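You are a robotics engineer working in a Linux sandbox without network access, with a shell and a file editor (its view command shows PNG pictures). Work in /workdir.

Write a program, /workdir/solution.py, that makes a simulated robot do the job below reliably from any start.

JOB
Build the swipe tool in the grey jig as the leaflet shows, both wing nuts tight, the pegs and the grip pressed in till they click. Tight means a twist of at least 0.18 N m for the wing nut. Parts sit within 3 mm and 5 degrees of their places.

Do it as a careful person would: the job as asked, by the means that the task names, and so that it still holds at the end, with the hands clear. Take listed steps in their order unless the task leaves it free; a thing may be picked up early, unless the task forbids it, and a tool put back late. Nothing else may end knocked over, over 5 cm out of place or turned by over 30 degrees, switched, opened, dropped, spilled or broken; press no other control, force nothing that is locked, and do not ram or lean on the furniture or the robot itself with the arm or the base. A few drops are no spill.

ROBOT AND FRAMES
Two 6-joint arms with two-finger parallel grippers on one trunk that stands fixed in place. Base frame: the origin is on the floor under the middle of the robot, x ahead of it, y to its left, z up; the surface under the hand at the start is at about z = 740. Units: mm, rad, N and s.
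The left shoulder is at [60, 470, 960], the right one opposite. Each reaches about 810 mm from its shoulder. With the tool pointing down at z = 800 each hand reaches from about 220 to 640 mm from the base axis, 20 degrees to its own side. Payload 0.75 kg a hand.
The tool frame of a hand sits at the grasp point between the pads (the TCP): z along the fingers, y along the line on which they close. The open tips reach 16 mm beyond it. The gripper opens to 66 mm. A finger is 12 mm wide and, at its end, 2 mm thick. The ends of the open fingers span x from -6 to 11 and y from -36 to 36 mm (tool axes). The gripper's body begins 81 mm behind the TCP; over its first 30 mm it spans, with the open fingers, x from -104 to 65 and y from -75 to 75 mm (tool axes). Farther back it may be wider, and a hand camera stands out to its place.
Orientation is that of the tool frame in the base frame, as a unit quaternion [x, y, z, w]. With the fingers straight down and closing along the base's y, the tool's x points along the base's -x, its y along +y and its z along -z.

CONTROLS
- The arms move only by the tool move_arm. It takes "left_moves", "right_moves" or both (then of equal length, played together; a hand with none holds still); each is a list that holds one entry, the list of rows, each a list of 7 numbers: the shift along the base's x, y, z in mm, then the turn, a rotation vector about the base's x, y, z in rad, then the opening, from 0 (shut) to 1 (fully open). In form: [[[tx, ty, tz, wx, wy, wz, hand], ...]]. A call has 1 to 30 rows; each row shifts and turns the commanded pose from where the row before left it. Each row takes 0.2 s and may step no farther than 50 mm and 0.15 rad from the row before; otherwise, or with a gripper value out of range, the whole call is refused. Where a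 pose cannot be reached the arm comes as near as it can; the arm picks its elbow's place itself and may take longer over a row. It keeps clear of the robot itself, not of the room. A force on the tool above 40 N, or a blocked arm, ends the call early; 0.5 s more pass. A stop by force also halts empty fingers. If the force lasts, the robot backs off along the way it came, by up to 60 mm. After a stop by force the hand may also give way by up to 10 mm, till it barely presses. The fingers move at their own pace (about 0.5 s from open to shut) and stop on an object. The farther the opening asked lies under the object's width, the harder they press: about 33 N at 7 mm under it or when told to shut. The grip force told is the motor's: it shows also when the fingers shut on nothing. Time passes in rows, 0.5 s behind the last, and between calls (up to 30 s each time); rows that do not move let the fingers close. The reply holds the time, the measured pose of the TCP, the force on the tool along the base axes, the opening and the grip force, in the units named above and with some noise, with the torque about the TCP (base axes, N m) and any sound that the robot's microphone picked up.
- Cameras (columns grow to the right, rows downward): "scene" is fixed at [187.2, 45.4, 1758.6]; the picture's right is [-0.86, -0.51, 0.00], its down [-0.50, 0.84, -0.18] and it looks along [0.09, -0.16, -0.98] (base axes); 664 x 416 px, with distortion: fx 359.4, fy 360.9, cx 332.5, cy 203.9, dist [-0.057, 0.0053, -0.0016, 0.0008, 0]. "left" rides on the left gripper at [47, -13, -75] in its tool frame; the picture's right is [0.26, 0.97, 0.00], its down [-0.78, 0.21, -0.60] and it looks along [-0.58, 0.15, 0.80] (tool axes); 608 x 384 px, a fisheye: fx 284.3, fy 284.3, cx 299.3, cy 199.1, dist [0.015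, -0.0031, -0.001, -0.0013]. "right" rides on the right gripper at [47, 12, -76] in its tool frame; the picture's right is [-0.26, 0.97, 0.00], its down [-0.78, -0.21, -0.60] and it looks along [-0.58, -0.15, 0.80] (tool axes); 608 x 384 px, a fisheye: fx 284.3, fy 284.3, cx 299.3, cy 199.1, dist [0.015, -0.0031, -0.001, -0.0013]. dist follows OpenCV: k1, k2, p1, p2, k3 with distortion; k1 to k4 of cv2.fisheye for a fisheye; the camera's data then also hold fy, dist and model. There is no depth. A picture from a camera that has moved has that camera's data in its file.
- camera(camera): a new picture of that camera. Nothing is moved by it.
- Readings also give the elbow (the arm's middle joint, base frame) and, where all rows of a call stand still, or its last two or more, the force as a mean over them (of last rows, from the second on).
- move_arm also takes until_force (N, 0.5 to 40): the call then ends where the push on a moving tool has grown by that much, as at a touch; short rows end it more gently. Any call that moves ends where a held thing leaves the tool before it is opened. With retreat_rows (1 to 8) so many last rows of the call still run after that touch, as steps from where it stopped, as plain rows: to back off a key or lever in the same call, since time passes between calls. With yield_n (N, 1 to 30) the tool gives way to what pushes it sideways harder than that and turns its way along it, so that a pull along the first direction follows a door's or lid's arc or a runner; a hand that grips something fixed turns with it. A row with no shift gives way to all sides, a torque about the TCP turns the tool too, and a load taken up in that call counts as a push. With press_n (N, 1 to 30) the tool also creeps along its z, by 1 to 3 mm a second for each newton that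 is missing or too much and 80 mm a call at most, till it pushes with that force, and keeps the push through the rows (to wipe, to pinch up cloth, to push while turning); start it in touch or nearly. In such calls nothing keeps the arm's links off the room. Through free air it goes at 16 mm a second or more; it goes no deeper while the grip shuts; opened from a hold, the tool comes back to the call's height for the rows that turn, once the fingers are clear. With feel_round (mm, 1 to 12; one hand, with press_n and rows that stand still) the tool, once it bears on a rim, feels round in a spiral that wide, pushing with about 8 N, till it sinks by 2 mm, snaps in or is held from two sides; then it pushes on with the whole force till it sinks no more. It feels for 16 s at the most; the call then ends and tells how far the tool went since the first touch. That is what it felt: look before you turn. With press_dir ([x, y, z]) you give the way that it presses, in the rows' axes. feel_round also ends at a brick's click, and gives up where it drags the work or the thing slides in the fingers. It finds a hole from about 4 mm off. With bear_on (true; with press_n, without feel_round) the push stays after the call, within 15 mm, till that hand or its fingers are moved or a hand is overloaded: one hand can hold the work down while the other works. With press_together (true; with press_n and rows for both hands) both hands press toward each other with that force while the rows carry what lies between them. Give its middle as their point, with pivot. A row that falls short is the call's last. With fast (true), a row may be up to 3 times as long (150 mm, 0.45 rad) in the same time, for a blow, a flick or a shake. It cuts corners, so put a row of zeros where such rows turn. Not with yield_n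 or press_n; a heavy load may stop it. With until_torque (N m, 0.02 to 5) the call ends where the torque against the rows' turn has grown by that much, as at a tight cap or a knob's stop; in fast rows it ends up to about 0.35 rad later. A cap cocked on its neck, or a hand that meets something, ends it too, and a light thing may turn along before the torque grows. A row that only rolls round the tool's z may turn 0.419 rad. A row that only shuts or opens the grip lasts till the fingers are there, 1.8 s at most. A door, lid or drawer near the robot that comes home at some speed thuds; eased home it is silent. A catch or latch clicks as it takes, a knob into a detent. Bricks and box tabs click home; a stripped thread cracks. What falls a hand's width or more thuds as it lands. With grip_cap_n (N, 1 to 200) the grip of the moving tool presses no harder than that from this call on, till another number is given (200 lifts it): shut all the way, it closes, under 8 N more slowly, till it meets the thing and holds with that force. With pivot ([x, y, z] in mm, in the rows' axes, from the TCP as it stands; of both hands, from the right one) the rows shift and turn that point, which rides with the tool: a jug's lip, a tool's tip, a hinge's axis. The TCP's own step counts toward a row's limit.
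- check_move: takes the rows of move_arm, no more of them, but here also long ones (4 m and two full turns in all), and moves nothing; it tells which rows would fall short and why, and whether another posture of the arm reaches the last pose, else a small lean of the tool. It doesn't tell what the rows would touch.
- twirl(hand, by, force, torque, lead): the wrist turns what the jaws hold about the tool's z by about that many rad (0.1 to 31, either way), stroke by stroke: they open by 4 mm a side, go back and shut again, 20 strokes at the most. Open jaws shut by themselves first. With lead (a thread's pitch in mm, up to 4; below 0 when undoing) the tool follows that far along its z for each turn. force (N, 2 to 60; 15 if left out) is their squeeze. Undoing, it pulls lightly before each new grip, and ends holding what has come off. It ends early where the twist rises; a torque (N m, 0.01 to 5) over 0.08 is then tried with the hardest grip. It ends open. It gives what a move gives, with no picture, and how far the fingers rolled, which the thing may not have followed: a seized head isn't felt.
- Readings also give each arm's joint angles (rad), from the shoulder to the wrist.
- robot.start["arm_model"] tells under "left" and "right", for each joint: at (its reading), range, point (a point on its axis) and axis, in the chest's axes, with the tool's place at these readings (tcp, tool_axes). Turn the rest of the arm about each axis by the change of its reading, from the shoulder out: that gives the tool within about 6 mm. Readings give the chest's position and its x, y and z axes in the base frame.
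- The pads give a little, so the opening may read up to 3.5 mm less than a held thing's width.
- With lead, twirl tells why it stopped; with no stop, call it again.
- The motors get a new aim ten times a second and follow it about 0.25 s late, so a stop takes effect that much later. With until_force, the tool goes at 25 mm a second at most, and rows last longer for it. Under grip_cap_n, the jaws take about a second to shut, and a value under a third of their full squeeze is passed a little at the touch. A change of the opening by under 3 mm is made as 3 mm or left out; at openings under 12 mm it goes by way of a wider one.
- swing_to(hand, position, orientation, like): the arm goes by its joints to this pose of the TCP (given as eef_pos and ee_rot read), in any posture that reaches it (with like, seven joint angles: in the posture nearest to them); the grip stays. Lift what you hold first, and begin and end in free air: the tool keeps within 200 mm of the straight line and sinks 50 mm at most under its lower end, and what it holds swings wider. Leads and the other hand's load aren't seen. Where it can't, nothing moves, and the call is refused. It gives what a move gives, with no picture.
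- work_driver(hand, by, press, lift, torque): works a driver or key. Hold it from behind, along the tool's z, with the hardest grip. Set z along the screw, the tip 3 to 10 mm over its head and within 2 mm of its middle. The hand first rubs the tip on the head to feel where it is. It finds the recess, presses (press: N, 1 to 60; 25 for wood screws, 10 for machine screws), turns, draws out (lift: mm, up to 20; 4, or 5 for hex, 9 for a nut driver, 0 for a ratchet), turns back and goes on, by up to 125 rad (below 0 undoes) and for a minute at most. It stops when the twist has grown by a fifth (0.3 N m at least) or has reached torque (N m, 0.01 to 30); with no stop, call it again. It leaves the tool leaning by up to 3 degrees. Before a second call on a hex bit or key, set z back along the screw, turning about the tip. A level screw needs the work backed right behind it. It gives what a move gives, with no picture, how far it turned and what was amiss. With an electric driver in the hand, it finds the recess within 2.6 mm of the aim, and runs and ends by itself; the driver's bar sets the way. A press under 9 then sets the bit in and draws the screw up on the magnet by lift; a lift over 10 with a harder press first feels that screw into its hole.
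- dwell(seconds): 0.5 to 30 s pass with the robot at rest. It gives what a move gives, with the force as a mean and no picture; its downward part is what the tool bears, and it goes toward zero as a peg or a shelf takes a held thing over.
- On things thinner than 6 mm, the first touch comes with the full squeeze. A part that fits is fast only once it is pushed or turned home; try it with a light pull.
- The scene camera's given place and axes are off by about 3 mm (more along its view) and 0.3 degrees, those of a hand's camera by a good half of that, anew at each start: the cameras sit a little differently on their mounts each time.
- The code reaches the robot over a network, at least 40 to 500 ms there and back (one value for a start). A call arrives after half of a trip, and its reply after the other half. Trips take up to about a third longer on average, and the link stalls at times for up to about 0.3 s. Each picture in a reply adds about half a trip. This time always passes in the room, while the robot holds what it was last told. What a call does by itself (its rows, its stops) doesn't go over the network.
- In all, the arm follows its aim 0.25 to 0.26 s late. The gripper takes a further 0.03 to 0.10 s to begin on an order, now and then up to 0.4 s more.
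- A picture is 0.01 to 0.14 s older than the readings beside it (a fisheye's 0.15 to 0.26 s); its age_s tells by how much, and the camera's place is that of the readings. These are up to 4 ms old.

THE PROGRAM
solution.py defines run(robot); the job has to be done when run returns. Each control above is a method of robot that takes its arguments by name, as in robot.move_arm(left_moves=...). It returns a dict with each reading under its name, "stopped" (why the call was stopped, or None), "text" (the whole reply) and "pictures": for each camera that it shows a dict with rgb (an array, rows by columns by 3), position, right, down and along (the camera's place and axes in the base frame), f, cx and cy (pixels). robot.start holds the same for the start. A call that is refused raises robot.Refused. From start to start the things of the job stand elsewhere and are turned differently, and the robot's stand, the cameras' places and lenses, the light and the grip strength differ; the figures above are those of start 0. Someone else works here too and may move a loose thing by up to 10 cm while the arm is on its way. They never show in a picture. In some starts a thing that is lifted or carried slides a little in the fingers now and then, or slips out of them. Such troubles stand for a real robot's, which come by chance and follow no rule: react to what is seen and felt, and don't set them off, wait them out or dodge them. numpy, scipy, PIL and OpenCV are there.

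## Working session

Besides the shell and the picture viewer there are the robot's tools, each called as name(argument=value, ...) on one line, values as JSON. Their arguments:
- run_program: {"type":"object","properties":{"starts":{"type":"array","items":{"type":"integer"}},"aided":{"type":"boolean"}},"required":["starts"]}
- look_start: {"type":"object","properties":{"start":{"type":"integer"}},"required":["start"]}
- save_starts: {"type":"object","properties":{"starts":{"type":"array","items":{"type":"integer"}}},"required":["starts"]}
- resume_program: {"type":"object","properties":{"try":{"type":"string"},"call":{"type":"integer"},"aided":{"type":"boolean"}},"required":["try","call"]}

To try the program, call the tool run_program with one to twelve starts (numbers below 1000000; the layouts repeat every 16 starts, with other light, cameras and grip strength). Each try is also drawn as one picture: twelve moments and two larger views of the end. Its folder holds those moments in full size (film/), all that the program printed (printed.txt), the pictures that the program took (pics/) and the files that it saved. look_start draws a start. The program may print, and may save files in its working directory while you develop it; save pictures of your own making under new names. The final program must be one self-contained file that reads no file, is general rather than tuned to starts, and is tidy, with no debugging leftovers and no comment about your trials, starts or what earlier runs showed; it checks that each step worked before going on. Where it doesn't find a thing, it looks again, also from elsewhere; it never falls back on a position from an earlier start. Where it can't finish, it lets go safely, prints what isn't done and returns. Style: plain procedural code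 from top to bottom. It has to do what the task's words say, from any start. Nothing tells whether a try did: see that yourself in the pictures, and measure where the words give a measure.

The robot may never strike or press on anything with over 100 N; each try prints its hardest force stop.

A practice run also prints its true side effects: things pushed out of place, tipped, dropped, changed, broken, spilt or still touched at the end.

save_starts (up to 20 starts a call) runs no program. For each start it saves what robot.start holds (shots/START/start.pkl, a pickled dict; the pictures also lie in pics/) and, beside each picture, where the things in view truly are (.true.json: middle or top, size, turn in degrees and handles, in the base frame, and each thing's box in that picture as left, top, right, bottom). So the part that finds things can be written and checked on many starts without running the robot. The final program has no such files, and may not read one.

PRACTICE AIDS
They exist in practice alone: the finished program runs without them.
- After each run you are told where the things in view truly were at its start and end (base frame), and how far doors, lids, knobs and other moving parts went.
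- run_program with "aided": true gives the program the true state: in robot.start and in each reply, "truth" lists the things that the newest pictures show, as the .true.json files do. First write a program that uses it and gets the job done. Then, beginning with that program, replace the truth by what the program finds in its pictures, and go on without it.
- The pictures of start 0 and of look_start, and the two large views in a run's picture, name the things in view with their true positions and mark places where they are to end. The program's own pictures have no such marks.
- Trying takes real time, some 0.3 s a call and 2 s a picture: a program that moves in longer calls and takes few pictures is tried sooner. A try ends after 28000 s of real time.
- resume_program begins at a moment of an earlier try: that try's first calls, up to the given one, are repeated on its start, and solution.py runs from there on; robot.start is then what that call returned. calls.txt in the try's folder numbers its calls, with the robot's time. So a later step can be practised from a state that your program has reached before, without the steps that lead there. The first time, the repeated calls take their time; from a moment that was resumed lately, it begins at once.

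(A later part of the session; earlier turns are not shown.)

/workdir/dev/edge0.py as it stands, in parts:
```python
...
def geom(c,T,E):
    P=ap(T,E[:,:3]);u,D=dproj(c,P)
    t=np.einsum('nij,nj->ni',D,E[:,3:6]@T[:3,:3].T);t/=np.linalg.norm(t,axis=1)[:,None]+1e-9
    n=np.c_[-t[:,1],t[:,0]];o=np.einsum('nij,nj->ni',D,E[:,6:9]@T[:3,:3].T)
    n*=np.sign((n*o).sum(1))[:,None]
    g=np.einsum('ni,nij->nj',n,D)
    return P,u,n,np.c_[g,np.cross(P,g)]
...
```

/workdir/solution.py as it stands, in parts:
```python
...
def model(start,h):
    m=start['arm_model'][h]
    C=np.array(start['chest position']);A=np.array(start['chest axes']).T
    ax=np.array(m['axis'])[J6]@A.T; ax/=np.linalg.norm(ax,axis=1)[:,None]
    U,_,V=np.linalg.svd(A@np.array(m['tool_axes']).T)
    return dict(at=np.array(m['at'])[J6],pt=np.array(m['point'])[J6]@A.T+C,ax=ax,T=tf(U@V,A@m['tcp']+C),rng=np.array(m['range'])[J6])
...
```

View /tmp/m.png

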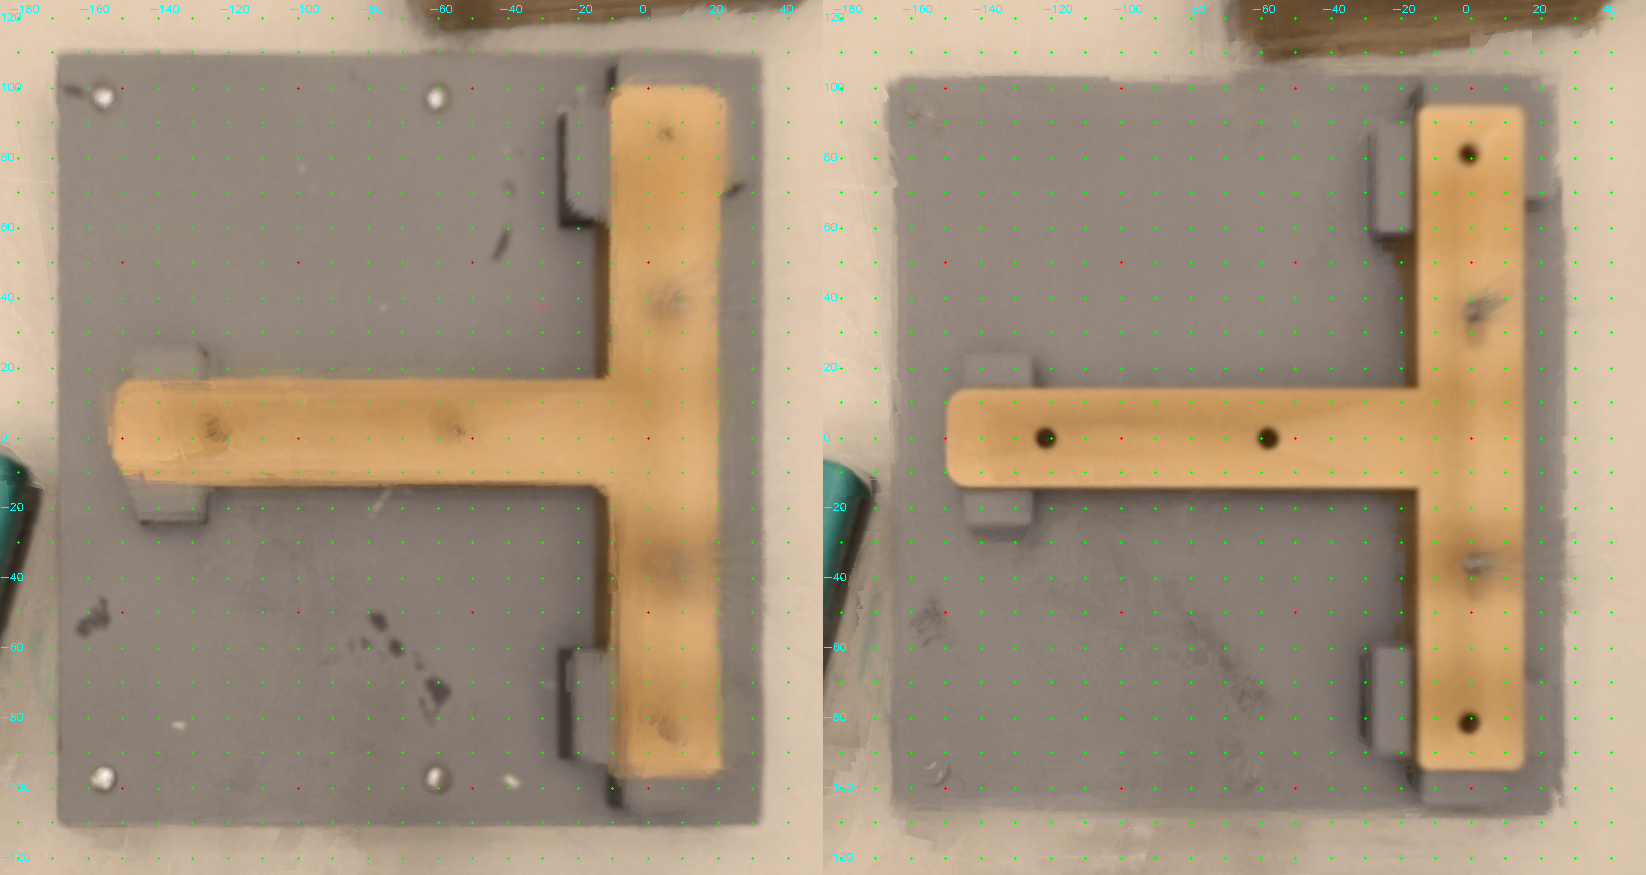

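```bash
mkdir -p /workdir/dev/src /workdir/dev/exp && cd /workdir/dev && cat > src/00_head.py <<'E'
"""Builds the swipe tool in its jig: sheet, rubber strip, clamp bar, wing nuts, pegs, grip.

The jig serves as a calibration target: every hand-camera picture of it refines the arms' joint
offsets, so that all poses here are true poses in the base frame (mm, rad). Parts are located by
fitting their edges to the pictures.
"""
from types import SimpleNamespace as Record

import cv2
import numpy as np
from scipy.spatial import ConvexHull
from scipy.spatial.transform import Rotation

X, Y, Z = np.eye(3)
DOWN = np.diag([-1.0, 1.0, -1.0])
TABLE = 740.0

world = Record()


class Failed(Exception):
    """A step did not work."""
E
cat > src/10_math.py <<'E'
# ---------------------------------------------------------------- poses

def rot(vector):
    return cv2.Rodrigues(np.asarray(vector, float))[0]


def turn(axis, degrees):
    return rot(np.asarray(axis, float) * np.radians(degrees))


def pose(rotation=np.eye(3), position=(0, 0, 0)):
    T = np.eye(4)
    T[:3, :3], T[:3, 3] = rotation, position
    return T


def shift(x, y, z):
    return pose(position=(x, y, z))


def spin(axis, degrees):
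    return pose(turn(axis, degrees))


def inv(T):
    return pose(T[:3, :3].T, -T[:3, :3].T @ T[:3, 3])


def apply(T, points):
    return np.asarray(points, float) @ T[:3, :3].T + T[:3, 3]


def unit(v):
    return v / (np.linalg.norm(v, axis=-1, keepdims=True) + 1e-12)


def gap(A, B):
    """Shift and rotation vector that lead from pose B to pose A."""
    return np.r_[A[:3, 3] - B[:3, 3], Rotation.from_matrix(A[:3, :3] @ B[:3, :3].T).as_rotvec()]


def small(twist):
    return pose(rot(twist[3:]), twist[:3])


def blend(A, B, share):
    d = gap(B, A) * share
    return pose(rot(d[3:]) @ A[:3, :3], A[:3, 3] + d[:3])


def adjoint(T):
    """Carries a twist from the frame T to the frame that T is given in."""
    R = T[:3, :3]
    return np.block([[R, np.cross(T[:3, 3], R.T).T], [np.zeros((3, 3)), R]])


def facing(heading, lean=0.0, roll=0.0):
    """Tool pointing down, its tip leaning towards the heading (camera side low), all in degrees."""
    return turn(Z, heading) @ turn(Y, -lean) @ turn(X, roll) @ DOWN


def bearing(v):
    return np.degrees(np.arctan2(v[1], v[0]))


def angle(a, b):
    return np.degrees(np.arccos(np.clip(unit(a) @ unit(b), -1, 1)))


def wrap(degrees, period=360):
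    return (degrees + period / 2) % period - period / 2
E
cat > src/20_arm.py <<'E'
# ---------------------------------------------------------------- arms

JOINT_AXES = (2, 1, 1, 2, 1, 2)
JOINT_LOW = np.array([-2.8, -1.3, 0.42, -2.7, 0.22, -2.9])
JOINT_HIGH = np.array([2.8, 1.3, 2.6, 2.7, 2.05, 2.9])
FULL_OPEN = 66.0


def chain(arm, angles):
    """Tool pose, and the twist of each joint, for the given joint angles."""
    R, point, twists = np.eye(3), arm.shoulder, np.zeros((6, 6))
    for i, length in enumerate((0, arm.upper, arm.fore, 0, 0, arm.hand)):
        a = R[:, JOINT_AXES[i]]
        twists[:, i] = (point[1] * a[2] - point[2] * a[1], point[2] * a[0] - point[0] * a[2],
                        point[0] * a[1] - point[1] * a[0], *a)
        R = rot(a * angles[i]) @ R
        point = point + length * R[:, 2]
    return pose(R, point), twists


def tool_at(arm, angles):
    return chain(arm, angles)[0]


def angles_for(arm, T):
    """Elbow-up joint angles for one tool pose or a stack of them."""
    d = T[..., :3, 3] - arm.hand * T[..., :3, 2] - arm.shoulder
    a0, out = np.arctan2(d[..., 1], d[..., 0]), np.hypot(d[..., 0], d[..., 1])
    cosine = (out ** 2 + d[..., 2] ** 2 - arm.upper ** 2 - arm.fore ** 2) / (2 * arm.upper * arm.fore)
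    a2 = np.arccos(np.clip(cosine, -1, 1))
    a1 = np.arctan2(out, d[..., 2]) - np.arctan2(arm.fore * np.sin(a2), arm.upper + arm.fore * np.cos(a2))
    c0, s0, c, s = np.cos(a0), np.sin(a0), np.cos(a1 + a2), np.sin(a1 + a2)
    back = np.stack([c0 * c, s0 * c, -s, -s0, c0, 0 * c, c0 * s, s0 * s, c], -1)
    M = back.reshape(a0.shape + (3, 3)) @ T[..., :3, :3]
    return np.stack([a0, a1, a2, np.arctan2(M[..., 1, 2], M[..., 0, 2]),
                     np.arccos(np.clip(M[..., 2, 2], -1, 1)), np.arctan2(M[..., 2, 1], -M[..., 2, 0])], -1)


def slack(angles):
    """Distance of joint angles from the nearest limit; negative where a pose is out of reach."""
    return np.minimum(angles - JOINT_LOW, JOINT_HIGH - angles).min(-1)


def read_pose(name, reply):
    return pose(Rotation.from_quat(reply[name + "_ee_rot"]).as_matrix(), reply[name + "_eef_pos"])


def make_arm(name, index, start):
    model = start["arm_model"][name]
    chest = pose(np.array(start["chest axes"]).T, start["chest position"])
    points = apply(chest, model["point"] + [model["tcp"]])
    shoulder, elbow, wrist, tcp = points[[1, 3, 5, 7]]
    arm = Record(name=name, shoulder=shoulder, upper=np.linalg.norm(elbow - shoulder),
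                 fore=np.linalg.norm(wrist - elbow), hand=np.linalg.norm(tcp - wrist),
                 side=np.sign(shoulder[1]), states=18 * index + np.arange(18), held=None)
    reading = read_pose(name, start)
    arm.mount = inv(reading) @ camera_pose(start["pictures"][name])
    arm.reading = arm.aim = arm.last_look = angles_for(arm, reading)
    arm.width = arm.opening = FULL_OPEN
    arm.way = np.zeros(6)
    arm.droop = np.array([0, -0.015, 0, 0, 0, 0])
    arm.play = np.array([0.002, 0.014, 0.009, 0.0035, 0.005, 0.003])
    arm.doubt = np.tile(np.diag([0.01, 0.002]) ** 2, (6, 1, 1))
    arm.command = tool_at(arm, arm.reading + arm.droop)
    return arm


def offsets(arm, reading):
    """True minus read joint angles; the local part fades away from where it was last seen."""
    state = world.state[arm.states]
    return state[:6] + state[12:] * np.exp(-np.linalg.norm(reading - arm.last_look) / LOCAL_RANGE)


def true_angles(arm):
    return arm.reading + offsets(arm, arm.reading)


def tool(arm):
    return tool_at(arm, true_angles(arm))


def note(reply):
    for arm in world.arms:
        arm.reading = angles_for(arm, read_pose(arm.name, reply))
        arm.width = reply[arm.name + "_width"]
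    world.reply = reply


def send(arm, commands, **options):
    """Plays commanded poses, one to a row, at the arm's present opening."""
    rows = []
    for T in commands:
        step = gap(T, arm.command)
        parts = int(np.ceil(max(np.linalg.norm(step[:3]) / 48, np.linalg.norm(step[3:]) / 0.14, 1)))
        rows += [[*map(float, step / parts), float(np.clip(arm.opening / FULL_OPEN, 0, 1))]] * parts
        arm.command = T
    heard = ""
    for first in range(0, len(rows), 30):
        reply = world.robot.move_arm(**{arm.name + "_moves": [rows[first:first + 30]]}, **options)
        note(reply)
        heard += reply["text"]
        trace(arm, rows[first:first + 30], reply)  # DBG
        if reply["stopped"]:
            arm.aim, arm.way = arm.reading, np.zeros(6)
            arm.command = tool_at(arm, arm.reading + arm.droop)
            arm.doubt[:, 0, 0] += 0.01 ** 2
            break
    return Record(stopped=reply["stopped"], text=heard)


def learn_play(arm, before):
    """Each joint trails its command by droop + way * play; both are tracked from the readings."""
    lag, travel = angles_for(arm, arm.command) - arm.reading, arm.reading - before
    arm.doubt += np.linalg.norm(travel) * np.diag([0.004, 0.0015]) ** 2 + np.diag([3e-4, 1e-4]) ** 2
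    for j in np.flatnonzero((arm.way != 0) & (abs(arm.aim - arm.reading) < 0.03)):
        h = np.array([1, arm.way[j]])
        miss = lag[j] - h @ (arm.droop[j], arm.play[j])
        if abs(travel[j]) > 0.001 or miss > 0 == arm.way[j] > 0:
            gain = arm.doubt[j] @ h / (h @ arm.doubt[j] @ h + 0.0008 ** 2)
            arm.droop[j] += gain[0] * miss
            arm.play[j] = np.clip(arm.play[j] + gain[1] * miss, 0.001, 0.03)
            arm.doubt[j] -= np.outer(gain, h @ arm.doubt[j])


def drive(arm, path, rest=1, free=True, **options):
    """Follows true joint angles, leading each joint by its play in the way that it turns."""
    before, commands = arm.reading, []
    for angles in path:
        aim = angles - offsets(arm, angles - world.state[arm.states[:6]])
        arm.way = np.where(abs(aim - arm.aim) > 3e-4, np.sign(aim - arm.aim), arm.way)
        arm.aim = aim
        commands.append(tool_at(arm, aim + arm.droop + arm.way * arm.play))
    result = send(arm, commands + commands[-1:] * rest, **options)
    if free and not result.stopped:
        learn_play(arm, before)
    return result


def line(arm, A, B, step=25.0):
    """Joint angles along the straight way between two tool poses."""
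    d = gap(B, A)
    rows = int(np.ceil(max(np.linalg.norm(d[:3]), 250 * np.linalg.norm(d[3:]), 1e-3) / step))
    return angles_for(arm, np.array([blend(A, B, (k + 1) / rows) for k in range(rows)]))


def sweep(arm, a, b):
    """Joint angles along the straight way between two postures."""
    rows = int(np.ceil(max((abs(b - a) * [600, 600, 500, 250, 300, 250]).max(), 1) / 28))
    return a + np.outer(np.arange(1, rows + 1) / rows, b - a)


def settle(arm, T, tolerance=0.5, tries=4):
    """Corrects by the readings until the tool is at T."""
    for _ in range(tries):
        d = gap(T, tool(arm))
        if max(np.linalg.norm(d[:3]), 60 * np.linalg.norm(d[3:])) < tolerance:
            break
        arm.aim = arm.reading
        drive(arm, [angles_for(arm, T)])


def move(arm, T, step=25.0, tolerance=None, **options):
    """Moves the tool straight to T."""
    arm.aim = arm.reading
    path = line(arm, tool(arm), T, step)
    if slack(path).min() < -0.1:
        raise Failed(f"the {arm.name} arm cannot reach that far")
    result = drive(arm, path, **options)
    if tolerance and not result.stopped:
        settle(arm, T, tolerance)
    return result


def set_fingers(arm, opening, force=200, rows=3):
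    arm.opening = opening
    send(arm, [arm.command] * rows, grip_cap_n=force)
    return arm.width
E
cat > src/30_cam.py <<'E'
# ---------------------------------------------------------------- cameras and edge fitting

def camera_pose(picture):
    U, _, V = np.linalg.svd(np.c_[picture["right"], picture["down"], picture["along"]])
    return pose(U @ V, picture["position"])


def project(view, points):
    """Pixels of points given in the frame of a fisheye camera."""
    r = np.hypot(points[..., 0], points[..., 1]) + 1e-9
    t = np.arctan2(r, points[..., 2])
    scale = t * np.polyval(view.lens, np.minimum(t, 1.5) ** 2) / r
    return view.centre + view.focal * scale[..., None] * points[..., :2]


def pixels(view, points):
    return project(view, apply(inv(view.pose), points))


def in_frame(view, uv, border=4):
    size = np.array(view.rgb.shape[1::-1])
    inside = ((uv > border) & (uv < size - 1 - border)).all(-1)
    return inside & (np.linalg.norm(uv - view.centre, axis=-1) < 1.02 * view.focal[0])


def sample(image, uv):
    uv = uv.astype(np.float32)
    return cv2.remap(image, uv[..., 0], uv[..., 1], cv2.INTER_CUBIC, borderMode=cv2.BORDER_REPLICATE)


def edge(a, b, out, faces=(Z, Z), sharp=True, step=3.0):
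    """Sample points of a straight edge: place, tangent, outward side, both face normals, sharpness."""
    a, b = np.array(a, float), np.array(b, float)
    count = max(1, round(np.linalg.norm(b - a) / step))
    points = a + np.outer((np.arange(count) + 0.5) / count, b - a)
    return np.c_[points, np.tile(np.r_[unit(b - a), out, faces[0], faces[1], sharp], (count, 1))]


def circle(centre, radius, count=24):
    a = (np.arange(count) + 0.5) * 2 * np.pi / count
    return np.add(centre, radius * np.c_[np.cos(a), np.sin(a), 0 * a])


def hole(centre, radius, up=Z):
    rim = circle(centre, radius * 1.035, 12)
    return np.vstack([edge(a, b, unit(centre - (a + b) / 2), (up, up)) for a, b in zip(rim, np.roll(rim, 1, 0))])


def box(x, y, z):
    return np.array([(a, b, c) for a in x for b in y for c in z], float)


def post(x, y, radius, low, high):
    return np.vstack([circle((x, y, low), radius), circle((x, y, high), radius)])


def hull_edges(points, step=1.5, crease=None):
    """Edge samples of a convex solid; those bent by more than crease degrees show from the front too."""
    hull, found = ConvexHull(points), []
    for i, corners in enumerate(hull.simplices):
        for k, j in enumerate(hull.neighbors[i]):
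            faces = hull.equations[i, :3], hull.equations[j, :3]
            bend = angle(*faces)
            if i < j and bend > 1:
                a, b = points[np.delete(corners, k)]
                found.append(edge(a, b, unit(faces[0] + faces[1]), faces, bend > (crease or 180), step))
    return np.vstack(found)


def make_shape(solids, edges=None, key=None):
    """A rigid shape made of convex solids; key is the colour in which it outshines its background."""
    planes = [np.unique(ConvexHull(points).equations.round(5), axis=0) for points in solids]
    return Record(solids=solids, planes=planes, edges=edges, key=key)


def hidden(points, eye, shape, T, margin):
    """Which points the shape at pose T, grown by the margin, hides from the eye."""
    back = inv(T)
    points, eye = apply(back, points), apply(back, eye)
    result = np.zeros(len(points), bool)
    for planes in shape.planes:
        height = points @ planes[:, :3].T + planes[:, 3] - margin
        rate = (eye - points) @ planes[:, :3].T
        crossing = -height / np.where(rate == 0, 1e-9, rate)
        enter = np.where(rate < 0, crossing, 0).max(1).clip(0)
        result |= enter < np.where(rate >= 0, crossing, 1).min(1).clip(None, 1)
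    return result


def visible_edges(view, shape, T):
    eye, E = view.pose[:3, 3], shape.edges
    sight = apply(inv(T), eye) - E[:, :3]
    first, second = (sight * E[:, 9:12]).sum(1) > 0, (sight * E[:, 12:15]).sum(1) > 0
    E = E[(first != second) | (first & (E[:, 15] > 0))]
    points = apply(T, E[:, :3])
    shown = in_frame(view, pixels(view, points)) & ~hidden(apply(T, E[:, :3] + 0.1 * E[:, 6:9]), eye, shape, T, 0)
    for other, place, margin in view.covers:
        if other is not shape:
            shown[shown] = ~hidden(points[shown], eye, other, place, margin)
    return E[shown]


def edge_geometry(view, T, E):
    """Pixel, outward image normal and derivative by the shape's own twist for each edge sample."""
    relative = inv(view.pose) @ T
    points = apply(relative, E[:, :3])
    uv = project(view, points)
    D = np.stack([(project(view, points + 0.01 * axis) - uv) / 0.01 for axis in relative[:3, :3].T], -1)
    tangent = unit(np.einsum("nij,nj->ni", D, E[:, 3:6]))
    normal = np.c_[-tangent[:, 1], tangent[:, 0]]
    slope = np.einsum("ni,nij->nj", normal, D)
    side = np.where((slope * E[:, 6:9]).sum(1) < 0, -1, 1)[:, None]
    return uv, normal * side, np.c_[slope, np.cross(E[:, :3], slope)] * side


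def find_edges(view, key, uv, normal, spread):
    """Offset and strength of the likeliest image edge along each normal."""
    steps = np.arange(-np.ceil(3 * spread) - 2, np.ceil(3 * spread) + 2.1, 0.5)
    along = normal[:, None, ::-1] * (-0.8, 0.8)
    probe = uv[:, None] + steps[:, None] * normal[:, None]
    colours = sum(sample(view.rgb, probe + k * along) for k in (-1, 0, 1)) / 3
    fall, steps = colours[:, :-2] - colours[:, 2:], steps[1:-1]
    fall = np.sqrt((fall ** 2).mean(2)) if key is None else fall @ np.array(key, float)
    peaks = np.zeros_like(fall)
    peaks[:, 1:-1] = fall[:, 1:-1] * ((fall[:, 1:-1] >= fall[:, :-2]) & (fall[:, 1:-1] > fall[:, 2:]))
    merit = np.sqrt(peaks.clip(0)) * np.exp(-0.5 * (steps / (1.7 * spread)) ** 2)
    best, each = merit.argmax(1).clip(1, len(steps) - 2), np.arange(len(uv))
    a, b, c = fall[each, best - 1], fall[each, best], fall[each, best + 1]
    offset = steps[best] + 0.5 * np.clip(0.5 * (a - c) / np.minimum(a - 2 * b + c, -1e-6), -1, 1)
    return offset, np.where(merit.max(1) > 0, b, 0)


def fit(views, shape, guess, covariance, faint=10.0):
    """Fits the shape's edges to the views, held to the guess by its covariance (own-frame twist)."""
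    T, stiffness, spread = guess, np.linalg.inv(covariance), None
    result = Record(pose=guess, information=np.zeros((6, 6)), count=0, share=0.0)
    for _ in range(10):
        seen = [(view, visible_edges(view, shape, T)) for view in views]
        seen = [(view, *edge_geometry(view, T, E)) for view, E in seen if len(E) > 3]
        if not seen:
            break
        J = np.vstack([item[3] for item in seen])
        if spread is None:
            spread = np.clip(np.sqrt(((J @ covariance) * J).sum(1).mean()), 1.0, 9.0)
        offset, strength = np.hstack([find_edges(view, shape.key, uv, n, spread) for view, uv, n, _ in seen])
        drift, step = gap(inv(guess) @ T, np.eye(4)), np.zeros(6)
        for _ in range(5):
            miss = offset - J @ step
            weight = np.clip(strength / faint, 0, 1) ** 2 / (1 + (miss / (0.8 * spread)) ** 2) ** 2
            weighted = J.T * weight / (1.2 * spread) ** 2
            step = np.linalg.solve(weighted @ J + stiffness, weighted @ offset - stiffness @ drift)
        T = T @ small(step)
        good = (abs(offset - J @ step) < 0.9) & (strength > 0.4 * faint)
        result = Record(pose=T, information=weighted @ J, count=good.sum(), share=good.mean())
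        if spread <= 0.6:
            break
        spread = max(0.6, 0.68 * spread)
    return result
E
cat > src/40_calib.py <<'E'
# ---------------------------------------------------------------- calibration on the jig

LOCAL_RANGE = 1.0
LOCAL_SPREAD = np.array([0.4, 0.5, 0.6, 1.0, 1.0, 1.0]) * 1e-3
JIG_STATES, PADDLE_STATES = np.arange(36, 40), np.arange(40, 43)


def start_calibration():
    """State: per arm joint offsets, camera mount and local offsets; the jig's and paddle's places."""
    arm = np.r_[0.03, 0.03, 0.04, 0.06, 0.06, 0.06, [1.5] * 3, [0.004] * 3, LOCAL_SPREAD]
    world.state = np.zeros(43)
    world.covariance = np.diag(np.r_[arm, arm, 100, 100, 0.7, 1.0, 0.3, 0.3, 0.003] ** 2)


def jig_pose():
    x, y, z, yaw = world.state[JIG_STATES]
    return pose(rot(yaw * Z), (x, y, z))


def paddle_pose():
    x, y, yaw = world.state[PADDLE_STATES]
    return jig_pose() @ pose(rot(yaw * Z), (x, y, 0))


def lens_in_hand(arm):
    return arm.mount @ small(world.state[arm.states[6:12]])


def aim_view(view):
    """Sets the view's true pose from the calibration; returns its twist per state."""
    arm = view.arm
    view.tool, twists = chain(arm, view.reading + offsets(arm, view.reading))
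    view.pose = view.tool @ lens_in_hand(arm)
    view.covers = covers(view)
    derivative = np.zeros((6, 43))
    derivative[:, arm.states] = np.c_[twists, adjoint(view.pose), twists]
    return derivative


def sighting(view, shape):
    """Expected pose of the jig or paddle, and its own-frame twist per state as the camera sees it."""
    derivative = -aim_view(view)
    T = jig_pose() if shape is JIG else paddle_pose()
    derivative[:, JIG_STATES] = adjoint(pose(position=jig_pose()[:3, 3]))[:, [0, 1, 2, 5]]
    if shape is PADDLE:
        derivative[:, PADDLE_STATES] = adjoint(T)[:, [0, 1, 5]]
    return T, adjoint(inv(T)) @ derivative


def absorb(view, shape, found):
    """Iterated Kalman update from a fit of the jig or paddle; far-off fits are dropped."""
    seen, before, P = inv(view.pose) @ found.pose, world.state.copy(), world.covariance
    noise = np.linalg.inv(found.information + 1e-6 * np.eye(6)) + np.diag([0.1] * 3 + [5e-4] * 3) ** 2
    for _ in range(3):
        T, H = sighting(view, shape)
        miss = gap(inv(T) @ view.pose @ seen, np.eye(4)) + H @ (world.state - before)
        surprise = np.linalg.inv(H @ P @ H.T + noise)
        world.state = before + P @ H.T @ surprise @ miss
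    accepted = miss @ surprise @ miss < 40
    view.log.append((found.count, round(found.share, 2), round(miss @ surprise @ miss, 1)))  # DBG
    if accepted:
        P = P - P @ H.T @ surprise @ H @ P
        world.covariance = (P + P.T) / 2
    else:
        world.state = before
    aim_view(view)
    return accepted


def calibrate(view):
    """Lets the paddle and jig in a view refine the calibration; tells whether they were seen."""
    arm, P = view.arm, world.covariance
    local = arm.states[12:]
    fade = np.exp(-(np.linalg.norm(view.reading - arm.last_look) + 0.01) / LOCAL_RANGE)
    world.state[local] *= fade
    P[local] *= fade
    P[:, local] *= fade
    P[local, local] += (1 - fade ** 2) * LOCAL_SPREAD ** 2
    P[PADDLE_STATES, PADDLE_STATES] += np.array([0.03, 0.03, 3e-4]) ** 2
    arm.last_look, used = view.reading, False
    for shape in (PADDLE, JIG):
        T, H = sighting(view, shape)
        found = fit([view], shape, T, H @ world.covariance @ H.T + np.diag([0.5] * 3 + [0.003] * 3) ** 2, 20)
        if found.count > 25 and found.share > 0.5:
            used |= absorb(view, shape, found)
    return used


def make_view(arm, picture):
    view = Record(arm=arm, rgb=picture["rgb"].astype(np.float32), width=arm.width,
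                  focal=np.array([picture["f"], picture["fy"]]), centre=np.array([picture["cx"], picture["cy"]]),
                  lens=np.r_[picture["dist"][::-1], 1],
                  reading=angles_for(arm, camera_pose(picture) @ inv(arm.mount)))
    view.log = []  # DBG
    aim_view(view)
    return view


def look(arm):
    view = make_view(arm, world.robot.camera(camera=arm.name)["pictures"][arm.name])
    arm.reading = view.reading
    view.calibrated = world.jig_found and calibrate(view)
    keep(view)  # DBG
    return view
E
cat > src/35_shapes.py <<'E'
# ---------------------------------------------------------------- shapes

STUD, PEG_HOLE, GRIP_HOLES = 36.0, 82.0, (-58.0, -122.0)


def paddle_shape():
    edges = [edge((15, -91, 0), (15, 91, 0), X), edge((-150, -8, 0), (-150, 8, 0), -X)]
    for s in (-1, 1):
        edges += [edge((-15, 16 * s, 0), (-15, 91 * s, 0), -X), edge((-11, 95 * s, 0), (11, 95 * s, 0), s * Y),
                  edge((-143, 14 * s, 0), (-17, 14 * s, 0), s * Y), hole((0, PEG_HOLE * s, 0), 3.2)]
    edges += [hole((x, 0, 0), 3.2) for x in GRIP_HOLES]
    solids = [box((-15, 15), (-95, 95), (-8, -0.2)), box((-150, -15), (-14, 14), (-8, -0.2))]
    return make_shape(solids + [post(0, STUD * s, 3.5, 0, 25) for s in (-1, 1)], np.vstack(edges), (1, 0, 0))


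def jig_shape():
    solids = [box((-168, 32), (-110, 110), (-20, -8))]
    edges = hull_edges(solids[0], 5)
    for s in (-1, 1):
        solids += [box((-27, -15), (60 * s, 90 * s), (-8, 0)), box((-14, 14), (95 * s, 105 * s), (-8, 0)),
                   box((-145, -125), (14 * s, 24 * s), (-8, 0))]
    return make_shape(solids, edges[edges[:, 2] > -8.1], (-0.4, -0.4, -0.2))


PADDLE, JIG = paddle_shape(), jig_shape()
E
cat > build.py <<'E'
import sys,glob,os,re
def source(exp=None,final=False,upto='99'):
    d=os.path.dirname(os.path.abspath(__file__))
    parts=[open(f).read().strip('\n') for f in sorted(glob.glob(d+'/src/*.py')) if os.path.basename(f)[:2]<=upto]
    if not final: parts.insert(2,open(d+'/dbg.py').read())
    if exp: parts.append(open(d+'/exp/'+exp+'.py').read())
    s='\n\n\n'.join(parts)+'\n'
    if final: s=''.join(l for l in s.splitlines(True) if '# DBG' not in l)
    return s
if __name__=='__main__':
    a=sys.argv[1] if len(sys.argv)>1 else None
    s=source(None,True) if a=='final' else source(a)
    compile(s,'solution.py','exec');open('/workdir/solution.py','w').write(s);print(len(s.splitlines()),'lines')
E
cat > lib.py <<'E'
import sys;sys.path.insert(0,'/workdir/dev')
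import build
open('/tmp/sol_dev.py','w').write(build.source())
exec(compile(open('/tmp/sol_dev.py').read(),'/tmp/sol_dev.py','exec'))
E
cat > dbg.py <<'E'
import pickle, time, json, base64, zlib
np.set_printoptions(precision=2, suppress=True, linewidth=200)
TRACE, VIEWS = [], []
def trace(arm, rows, reply):
    TRACE.append(dict(arm=arm.name, rows=rows, command=arm.command.copy(), aim=arm.aim.copy(), way=arm.way.copy(), droop=arm.droop.copy(), play=arm.play.copy(),
                      reading=arm.reading.copy(), tool=tool(arm), reply={k: v for k, v in reply.items() if k != 'pictures'}))
def keep(view):
    d = {k: v for k, v in vars(view).items() if k not in ('arm', 'rgb', 'covers')}
    d.update(name=view.arm.name, jpg=cv2.imencode('.png', view.rgb.astype(np.uint8))[1], paddle=paddle_pose(), call=len(TRACE), tag=getattr(world, 'tag', ''))
    view.index = len(VIEWS)
    VIEWS.append(d)
def dump():
    st = dict(state=world.state, covariance=world.covariance, arms=[vars(a) for a in world.arms])
    pickle.dump(dict(trace=TRACE, views=VIEWS, **st), open('log.pkl', 'wb'))
def load_view(d):
    v = Record(**d); v.rgb = cv2.imdecode(d['jpg'], 1).astype(np.float32); v.covers = []
    return v
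def canvas(view, s=2):
    return cv2.resize(view.rgb[..., ::-1].clip(0, 255).astype(np.uint8), None, fx=s, fy=s, interpolation=cv2.INTER_CUBIC)
def dots(im, uv, s=2, col=(0, 255, 0), r=10):
    for p in (uv + .5) * s - .5:
        if np.abs(p).max() < 9000: cv2.circle(im, (int(round(p[0] * 16)), int(round(p[1] * 16))), r, col, -1, cv2.LINE_AA, 4)
    return im
def overlay(view, items, s=2, im=None):
    im = canvas(view, s) if im is None else im
    for k, (shape, T) in enumerate(items):
        dots(im, pixels(view, apply(T, visible_edges(view, shape, T)[:, :3])), s, [(0, 255, 0), (255, 0, 255), (255, 255, 0), (0, 0, 255)][k % 4])
    return im
def crop(im, view, point, s, half):
    c = ((pixels(view, np.array(point, float)) + .5) * s).astype(int)
    return cv2.getRectSubPix(im, (2 * half, 2 * half), (float(c[0]) - .5, float(c[1]) - .5))
def tile(ims, cols):
    ims = list(ims)
    while len(ims) % cols: ims.append(ims[0] * 0)
    return np.vstack([np.hstack(ims[k:k + cols]) for k in range(0, len(ims), cols)])
E
cat > /tmp/a.py <<'E'
exec(open('/workdir/dev/lib.py').read())
FING=make_shape([np.array([(-6,33,16),(11,33,16),(-6,37,16),(11,37,16),(-25,33,-60),(25,33,-60),(-25,75,-60),(25,75,-60),(-15,62,-20),(18,62,-20.)])])
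def covers(view):
    return [(FING,view.tool,4),(FING,view.tool@spin(Z,180),4),(PADDLE,paddle_pose(),1)]
for nm in('004_start3','004_start15'):
    LOG,st=pickle.load(open(f'/workdir/runs/{nm}/log.pkl','rb'))
    LOG=[e for e in LOG if 'pic' in e]
    F={i:(T,d) for i,T,d in pickle.load(open(f'/tmp/fit_{nm}.pkl','rb'))}
    start_calibration();world.arms=[make_arm(n,i,st) for i,n in enumerate(('left','right'))]
    world.state[JIG_STATES]=(495.5,-25,760,0)
    A={a.name:a for a in world.arms};seen={'left':0,'right':0}
    t=time.time()
    for i,e in enumerate(LOG):
        v=make_view(A[e['h']],e['pic'])
        if seen[e['h']]<3 and i in F and F[i][1] and F[i][1]['frac']>.6:
            f=fit([v],PADDLE,v.pose@F[i][0],np.diag([1]*3+[.01]*3)**2,20);absorb(v,PADDLE,f);seen[e['h']]+=1;print('init',v.log);continue
        if seen[e['h']]<3:continue
        C0=v.pose.copy();p0=paddle_pose();calibrate(v)
        if i%3==0:print(i,e['h'],[tuple(map(float,l)) for l in v.log],gap(inv(paddle_pose())@v.pose@shift(0,0,90),inv(p0)@C0@shift(0,0,90))*[1,1,1,1e3,1e3,1e3])
    print(time.time()-t)
    for a in world.arms: print(world.state[a.states[:12]]*([1e3]*6+[1]*3+[1e3]*3),np.sqrt(np.diag(world.covariance))[a.states[:12]]*([1e3]*6+[1]*3+[1e3]*3))
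    print(world.state[36:]*[1,1,1,1e3,1,1,1e3])
E
python3 /tmp/a.py
```

```text
init [(np.int64(154), np.float64(0.81), np.float64(1.3))]
init [(np.int64(100), np.float64(0.94), np.float64(3.5))]
init [(np.int64(170), np.float64(0.94), np.float64(4.8))]
3 right [(149.0, 0.97, 1.5), (78.0, 0.99, 23.5)] [ 1.   -0.93 -1.02 -1.24  0.6  -0.06]
6 right [(185.0, 0.94, 0.6), (76.0, 0.96, 21.2)] [-0.3  -0.21 -0.75  0.14 -0.62  0.01]
9 right [(220.0, 0.98, 0.4), (52.0, 0.67, 6.9)] [-0.06  0.01 -0.34 -0.26  0.3  -0.11]
12 right [(173.0, 0.94, 2.2), (78.0, 0.96, 16.0)] [ 0.25 -0.2   0.06  1.64  0.93 -1.59]
15 right [(171.0, 0.92, 0.3), (86.0, 1.0, 5.1)] [ 0.08  0.02 -0.45 -0.22  0.15  0.01]
18 right [(213.0, 0.93, 10.4), (67.0, 0.94, 33.6)] [ 0.47 -0.48  0.66 -1.61 -2.44  0.32]
21 right [(173.0, 0.93, 4.4), (65.0, 0.96, 13.5)] [-0.2   0.64  0.04  2.18 -0.    0.88]
24 right [(162.0, 0.99, 1.5), (49.0, 0.94, 29.4)] [-0.42  0.14 -0.27  0.34  2.54  0.12]
27 right [(174.0, 0.93, 2.2), (70.0, 0.75, 4.9)] [ 0.03 -0.13  0.15 -0.67 -0.55  0.41]
30 right [(186.0, 0.94, 11.3), (70.0, 0.81, 15.7)] [-0.45  0.35  0.32  2.35  1.23  0.23]
33 right [(175.0, 0.95, 0.9), (61.0, 0.94, 4.6)] [ 0.09  0.15  0.4   0.97 -0.45 -0.28]
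36 right [] [-0.  0.  0.  0.  0. -0.]
39 right [(51.0, 1.0, 2.2)] [-0.08  0.26  0.12  0.81 -0.21  0.51]
42 right [] [-0. -0. -0. -0.  0. -0.]
45 right [(35.0, 1.0, 0.8)] [ 0.04  0.14  0.07  0.38 -0.39  0.48]
48 right [(168.0, 0.82, 2.6)] [ 0.06  0.33  0.28  1.01 -0.87  0.88]
51 right [(32.0, 1.0, 4.4)] [ 0.46  0.29  0.43  1.34 -1.93  0.17]
54 right [(258.0, 0.98, 0.5), (55.0, 0.66, 7.2)] [0.06 0.08 0.01 0.46 0.36 0.49]
init [(np.int64(205), np.float64(0.99), np.float64(1.1))]
init [(np.int64(172), np.float64(0.98), np.float64(4.9))]
init [(np.int64(109), np.float64(1.0), np.float64(28.1))]
60 left [(139.0, 0.91, 4.0), (52.0, 0.96, 20.3)] [ 1.1   0.15 -0.1  -2.83  1.65  1.1 ]
63 left [(184.0, 0.96, 27.1), (77.0, 0.79, 14.0)] [-0.99 -1.01 -0.73 -4.2   1.11 -1.25]
66 left [(236.0, 0.99, 25.6), (45.0, 0.67, 5.3)] [ 1.9   0.07 -0.15  1.01 -3.15  2.08]
69 left [(166.0, 0.95, 32.1), (68.0, 0.83, 35.1)] [ 1.39  0.52  0.24  0.58 -5.34  0.15]
72 left [] [-0.   -0.   -0.   -0.01  0.    0.  ]
75 left [(93.0, 1.0, 4.9), (47.0, 0.85, 5.0)] [-0.33  0.42 -0.62  2.27  1.4  -0.73]
78 left [] [-0. -0.  0. -0.  0. -0.]
81 left [] [ 0. -0.  0. -0. -0. -0.]
1.0395567417144775
[  0.63  26.3  -34.33  18.08  54.45   9.98  -0.55   2.06  -3.26  -1.84  -5.05  -3.03] [0.46 1.19 1.38 0.6  0.81 4.08 0.25 0.21 0.25 0.59 2.43 3.21]
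[-20.86  -2.14   5.26  61.77   2.41  55.13  -0.11   0.04   1.06  -2.55  -1.04  -0.32] [0.52 0.82 0.89 0.36 0.55 4.   0.21 0.13 0.15 0.37 2.39 3.18]
[494.49 -25.24 759.51  -3.21  -1.44  -0.44   2.27]
init [(np.int64(185), np.float64(0.96), np.float64(0.7))]
init [(np.int64(222), np.float64(0.94), np.float64(1.7))]
init [(np.int64(174), np.float64(1.0), np.float64(3.1))]
3 right [(193.0, 0.98, 1.2), (65.0, 0.79, 14.3)] [ 0.01 -0.27 -0.89  1.21 -1.89 -1.35]
6 right [(196.0, 0.96, 3.9), (72.0, 0.89, 3.4)] [ 0.79  0.15  0.47  0.91 -2.45  0.59]
9 right [(233.0, 0.95, 0.8), (52.0, 0.68, 6.0)] [ 0.13 -0.14  0.22  0.97 -0.33 -0.23]
12 right [(236.0, 0.96, 2.8), (62.0, 0.94, 42.8)] [-0.43  0.22 -0.11 -0.03  0.76 -0.52]
15 right [(134.0, 0.97, 1.4), (58.0, 0.97, 14.9)] [ 0.08  0.06 -0.21  0.14 -0.08 -0.66]
18 right [(255.0, 0.97, 1.7), (93.0, 1.0, 50.1)] [-0.11  0.2   0.31  0.83  0.25 -0.03]
21 right [(134.0, 0.97, 0.6), (49.0, 1.0, 17.6)] [-0.04  0.13  0.1   1.25  1.55 -0.48]
24 right [(123.0, 0.96, 0.5), (36.0, 0.8, 2.6)] [-0.    0.05  0.12  0.71  0.34 -0.36]
27 right [(205.0, 0.96, 1.1), (68.0, 0.88, 6.0)] [-0.17  0.15 -0.    0.7   1.29 -0.56]
30 right [(112.0, 1.0, 0.8), (60.0, 1.0, 3.7)] [-0.04  0.15 -0.06  0.51  0.06  0.08]
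33 right [(227.0, 0.97, 3.0), (71.0, 0.76, 40.5)] [-0.2  -0.05  0.13  0.16  0.88 -0.27]
36 right [] [-0. -0. -0. -0.  0.  0.]
39 right [] [-0. -0. -0. -0.  0.  0.]
42 right [] [ 0. -0. -0. -0. -0.  0.]
45 right [(118.0, 0.66, 1.2)] [-0.23 -0.03 -0.11 -0.6   0.15  0.73]
48 right [] [ 0. -0. -0. -0. -0. -0.]
init [(np.int64(190), np.float64(0.95), np.float64(1.2))]
init [(np.int64(220), np.float64(0.95), np.float64(1.4))]
init [(np.int64(172), np.float64(0.99), np.float64(7.5))]
54 left [(149.0, 1.0, 3.0), (76.0, 0.83, 11.5)] [ 0.03  0.31 -0.15 -0.39 -1.38 -0.85]
57 left [(201.0, 0.85, 2.2), (44.0, 1.0, 2.8)] [ 0.23 -0.21  0.38 -1.62 -0.61  0.49]
60 left [(138.0, 0.99, 1.1), (35.0, 0.55, 0.2)] [ 0.11 -0.31  0.14 -0.9  -0.19 -0.11]
63 left [(177.0, 0.97, 0.9), (60.0, 1.0, 2.7)] [ 0.07 -0.13  0.19 -0.8   0.46 -0.14]
66 left [] [ 0. -0.  0. -0. -0.  0.]
69 left [] [-0.  0. -0.  0.  0. -0.]
72 left [(111.0, 0.93, 0.1), (46.0, 0.88, 3.3)] [ 0.01 -0.02 -0.05  0.1   0.38 -0.37]
75 left [] [ 0.  0.  0. -0. -0. -0.]
0.9231162071228027
[-14.21   1.15  -3.33  -1.31 -30.56 -20.35   0.03   1.25   0.41  -1.25  -0.05  -0.2 ] [0.41 1.44 1.8  0.54 0.85 4.07 0.24 0.21 0.28 0.55 2.41 3.2 ]
[-30.32   0.58  -0.53  36.89  40.41 -21.45  -1.07  -0.58   1.8   -1.37   3.4    2.41] [0.64 0.84 0.85 0.4  0.54 4.03 0.22 0.15 0.18 0.41 2.39 3.18]
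[496.46 -31.37 760.93 -16.57  -0.81  -0.15   1.26]
```

```bash
cd /workdir/dev && cat > /tmp/b.py <<'E'
exec(open('/workdir/dev/lib.py').read())
FING=make_shape([np.array([(-6,33,16),(11,33,16),(-6,37,16),(11,37,16),(-25,33,-60),(25,33,-60),(-25,75,-60),(25,75,-60),(-15,62,-20),(18,62,-20.)])])
def covers(view):
    return [(FING,view.tool,4),(FING,view.tool@spin(Z,180),4),(PADDLE,paddle_pose(),1)]
def feats(E,sh):
    # columns: jig x0,x1,y0,y1,z ; paddle: bias(px), hw+,hw-,ww,wl,hl,peg y,g1,g2,hole r
    return None
names='jx0 jx1 jy0 jy1 jz jyaw pbias jbias hw ww peg g1 g2 hr nearbias jnear'.split()
for nm in('004_start3','004_start15'):
    LOG,st=pickle.load(open(f'/workdir/runs/{nm}/log.pkl','rb'))
    LOG=[e for e in LOG if 'pic' in e]
    F={i:(T,d) for i,T,d in pickle.load(open(f'/tmp/fit_{nm}.pkl','rb'))}
    start_calibration();world.arms=[make_arm(n,i,st) for i,n in enumerate(('left','right'))]
    world.state[JIG_STATES]=(495.5,-25,760,0)
    A={a.name:a for a in world.arms};seen={'left':0,'right':0}
    H=np.zeros((16,16));g=np.zeros(16);OBS=[]
    for i,e in enumerate(LOG):
        v=make_view(A[e['h']],e['pic'])
        if seen[e['h']]<3 and i in F and F[i][1] and F[i][1]['frac']>.6:
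            f=fit([v],PADDLE,v.pose@F[i][0],np.diag([1]*3+[.01]*3)**2,20);absorb(v,PADDLE,f);seen[e['h']]+=1
        elif seen[e['h']]<3:continue
        else: calibrate(v)
        f=fit([v],PADDLE,paddle_pose(),np.diag([2]*3+[.01]*3)**2,20)
        if f.count<90 or f.share<.75: continue
        T=f.pose;rows=[]
        for sh in(PADDLE,JIG):
            E=visible_edges(v,sh,T)
            if len(E)<4: continue
            uv,n,J=edge_geometry(v,T,E);off,s=find_edges(v,sh.key,uv,n,1.2)
            G=np.zeros((len(E),16));o=(J[:,:3]*E[:,6:9]).sum(1)
            near=((apply(inv(T),v.pose[:3,3])-E[:,:3])[:,:2]*E[:,6:8]).sum(1)>0
            if sh is JIG:
                G[:,0]=J[:,0]*(E[:,0]<-167.9);G[:,1]=J[:,0]*(E[:,0]>31.9);G[:,2]=J[:,1]*(E[:,1]<-109.9);G[:,3]=J[:,1]*(E[:,1]>109.9);G[:,4]=J[:,2];G[:,5]=J[:,5]/100;G[:,7]=1;G[:,15]=near
            else:
                ish=(abs(E[:,0])<4)&(abs(abs(E[:,1])-82)<4);g1=np.hypot(E[:,0]+58,E[:,1])<4;g2=np.hypot(E[:,0]+122,E[:,1])<4;hh=ish|g1|g2
                G[:,6]=1;G[:,8]=o*(abs(abs(E[:,0])-15)<.01);G[:,9]=o*(abs(abs(E[:,1])-14)<.01)*(E[:,0]<-16);G[:,10]=J[:,1]*np.sign(E[:,1])*ish;G[:,11]=J[:,0]*g1;G[:,12]=J[:,0]*g2;G[:,13]=-o*hh;G[:,14]=near&~hh
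            rows.append(np.c_[J,G,off,s,near*(sh is JIG)])
        R=np.vstack(rows);R=R[(R[:,23]>10)&(R[:,24]==0)]
        OBS.append((e['h'],v.reading,inv(v.pose)@T,R,e))
    x=np.zeros(16);P=[np.zeros(6) for o in OBS]
    for it in range(12):
        H=np.eye(16)*.5;g=np.zeros(16);sc=max(.3,1.5*.7**it);rr=[];I=[]
        for k,o in enumerate(OBS):
            R=o[3];J,G,y=R[:,:6],R[:,6:22],R[:,22]
            r=y-J@P[k]-G@x;w=1/(1+(r/sc)**2)**2
            Hi=np.linalg.inv(J.T@(J*w[:,None])+1e-6*np.eye(6));B=J.T@(G*w[:,None])
            P[k]=Hi@(J.T@(w*(y-G@x)));I.append(np.linalg.inv(Hi))
            H+=G.T@(G*w[:,None])-B.T@Hi@B;g+=G.T@(w*y)-B.T@Hi@(J.T@(w*y));rr+=list(r[abs(r)<.7])
        x=np.linalg.solve(H,g)
    print(nm,len(OBS),np.std(rr),dict(zip(names,x.round(2).tolist())))
    pickle.dump(([(o[0],o[1],o[2]@small(p),i,o[4]['Q']) for o,p,i in zip(OBS,P,I)],[vars(a) for a in world.arms]),open(f'/tmp/obs_{nm}.pkl','wb'))
E
python3 /tmp/b.py
```

```text
004_start3 62 0.18707533067136262 {'jx0': -1.69, 'jx1': 2.71, 'jy0': -1.71, 'jy1': 1.72, 'jz': -1.75, 'jyaw': -0.01, 'pbias': 0.49, 'jbias': 0.27, 'hw': 0.06, 'ww': 0.06, 'peg': -0.1, 'g1': -0.21, 'g2': -0.1, 'hr': 0.1, 'nearbias': -0.68, 'jnear': 0.0}
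004_start15 54 0.16135353475106687 {'jx0': -1.82, 'jx1': 2.7, 'jy0': -1.82, 'jy1': 1.78, 'jz': -1.89, 'jyaw': 0.03, 'pbias': 0.53, 'jbias': 0.3, 'hw': -0.03, 'ww': -0.04, 'peg': -0.02, 'g1': -0.26, 'g2': -0.13, 'hr': 0.17, 'nearbias': -0.56, 'jnear': 0.0}
```

```bash
cd /workdir/dev && python3 - <<'E'
s=open('/tmp/b.py').read()
s=s.replace("names='jx0 jx1 jy0 jy1 jz jyaw pbias jbias hw ww peg g1 g2 hr nearbias jnear'.split()","names='jx0 jx1 jy0 jy1 jz jyaw pbias jbias hw ww peg g1 g2 hr nearbias pmm jmm farz nearz hbias'.split();GAM=float(sys.argv[1])")
s=s.replace("np.zeros((16,16))","np.zeros((20,20))").replace("np.zeros(16)","np.zeros(20)").replace("(len(E),16)","(len(E),20)").replace("np.eye(16)","np.eye(20)")
s=s.replace("R[:,23]>10","R[:,27]>6").replace("R[:,24]==0","R[:,28]==0").replace("R[:,6:22],R[:,22]","R[:,6:26],R[:,26]")
s=s.replace("G[:,15]=near\n","G[:,16]=np.linalg.norm(J[:,:3],axis=1)\n").replace("G[:,14]=near&~hh","G[:,14]=near&~hh;G[:,6]=~near&~hh;G[:,19]=hh;G[:,15]=np.linalg.norm(J[:,:3],axis=1)*(~near&~hh);G[:,17]=J[:,2]*(~near&~hh);G[:,18]=J[:,2]*(near&~hh)")
s=s.replace("        T=f.pose;rows=[]","        T=f.pose;rows=[];v.rgb=255*(v.rgb/255)**GAM")
open('/tmp/b.py','w').write(s)
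E
python3 /tmp/b.py 2.2; python3 /tmp/b.py 1.5; python3 /tmp/b.py 1
```

```text
004_start3 62 0.14234931546918891 {'jx0': -0.25, 'jx1': 1.25, 'jy0': -0.31, 'jy1': 0.27, 'jz': -2.0, 'jyaw': -0.01, 'pbias': -0.03, 'jbias': 0.11, 'hw': 0.01, 'ww': 0.03, 'peg': 0.0, 'g1': -0.03, 'g2': -0.03, 'hr': 0.14, 'nearbias': -0.15, 'pmm': -0.05, 'jmm': 1.71, 'farz': 0.9, 'nearz': 0.8, 'hbias': 0.09}
004_start15 54 0.11849326509664497 {'jx0': -0.26, 'jx1': 1.28, 'jy0': -0.31, 'jy1': 0.25, 'jz': -2.09, 'jyaw': 0.02, 'pbias': 0.02, 'jbias': 0.15, 'hw': 0.01, 'ww': 0.02, 'peg': -0.01, 'g1': -0.01, 'g2': 0.01, 'hr': 0.19, 'nearbias': -0.13, 'pmm': -0.1, 'jmm': 1.68, 'farz': 0.96, 'nearz': 0.81, 'hbias': 0.17}
004_start3 62 0.14527611839299723 {'jx0': -0.22, 'jx1': 1.2, 'jy0': -0.23, 'jy1': 0.23, 'jz': -2.07, 'jyaw': -0.01, 'pbias': 0.17, 'jbias': 0.09, 'hw': 0.03, 'ww': 0.05, 'peg': -0.02, 'g1': -0.02, 'g2': -0.01, 'hr': 0.11, 'nearbias': -0.03, 'pmm': -0.12, 'jmm': 1.74, 'farz': 0.91, 'nearz': 0.79, 'hbias': 0.27}
004_start15 54 0.11827547879407659 {'jx0': -0.29, 'jx1': 1.29, 'jy0': -0.33, 'jy1': 0.3, 'jz': -2.12, 'jyaw': 0.02, 'pbias': 0.14, 'jbias': 0.05, 'hw': 0.02, 'ww': 0.03, 'peg': -0.0, 'g1': -0.02, 'g2': 0.01, 'hr': 0.17, 'nearbias': -0.02, 'pmm': -0.09, 'jmm': 1.71, 'farz': 0.92, 'nearz': 0.76, 'hbias': 0.34}
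004_start3 62 0.15483187350401875 {'jx0': -0.19, 'jx1': 1.18, 'jy0': -0.18, 'jy1': 0.21, 'jz': -2.1, 'jyaw': -0.01, 'pbias': 0.36, 'jbias': 0.12, 'hw': 0.06, 'ww': 0.09, 'peg': -0.05, 'g1': -0.01, 'g2': 0.02, 'hr': 0.06, 'nearbias': 0.04, 'pmm': -0.23, 'jmm': 1.7, 'farz': 0.92, 'nearz': 0.75, 'hbias': 0.44}
004_start15 54 0.12500371522273415 {'jx0': -0.31, 'jx1': 1.3, 'jy0': -0.33, 'jy1': 0.33, 'jz': -2.13, 'jyaw': 0.02, 'pbias': 0.25, 'jbias': 0.0, 'hw': 0.02, 'ww': 0.04, 'peg': -0.0, 'g1': -0.03, 'g2': 0.0, 'hr': 0.14, 'nearbias': 0.06, 'pmm': -0.1, 'jmm': 1.72, 'farz': 0.89, 'nearz': 0.7, 'hbias': 0.5}
```

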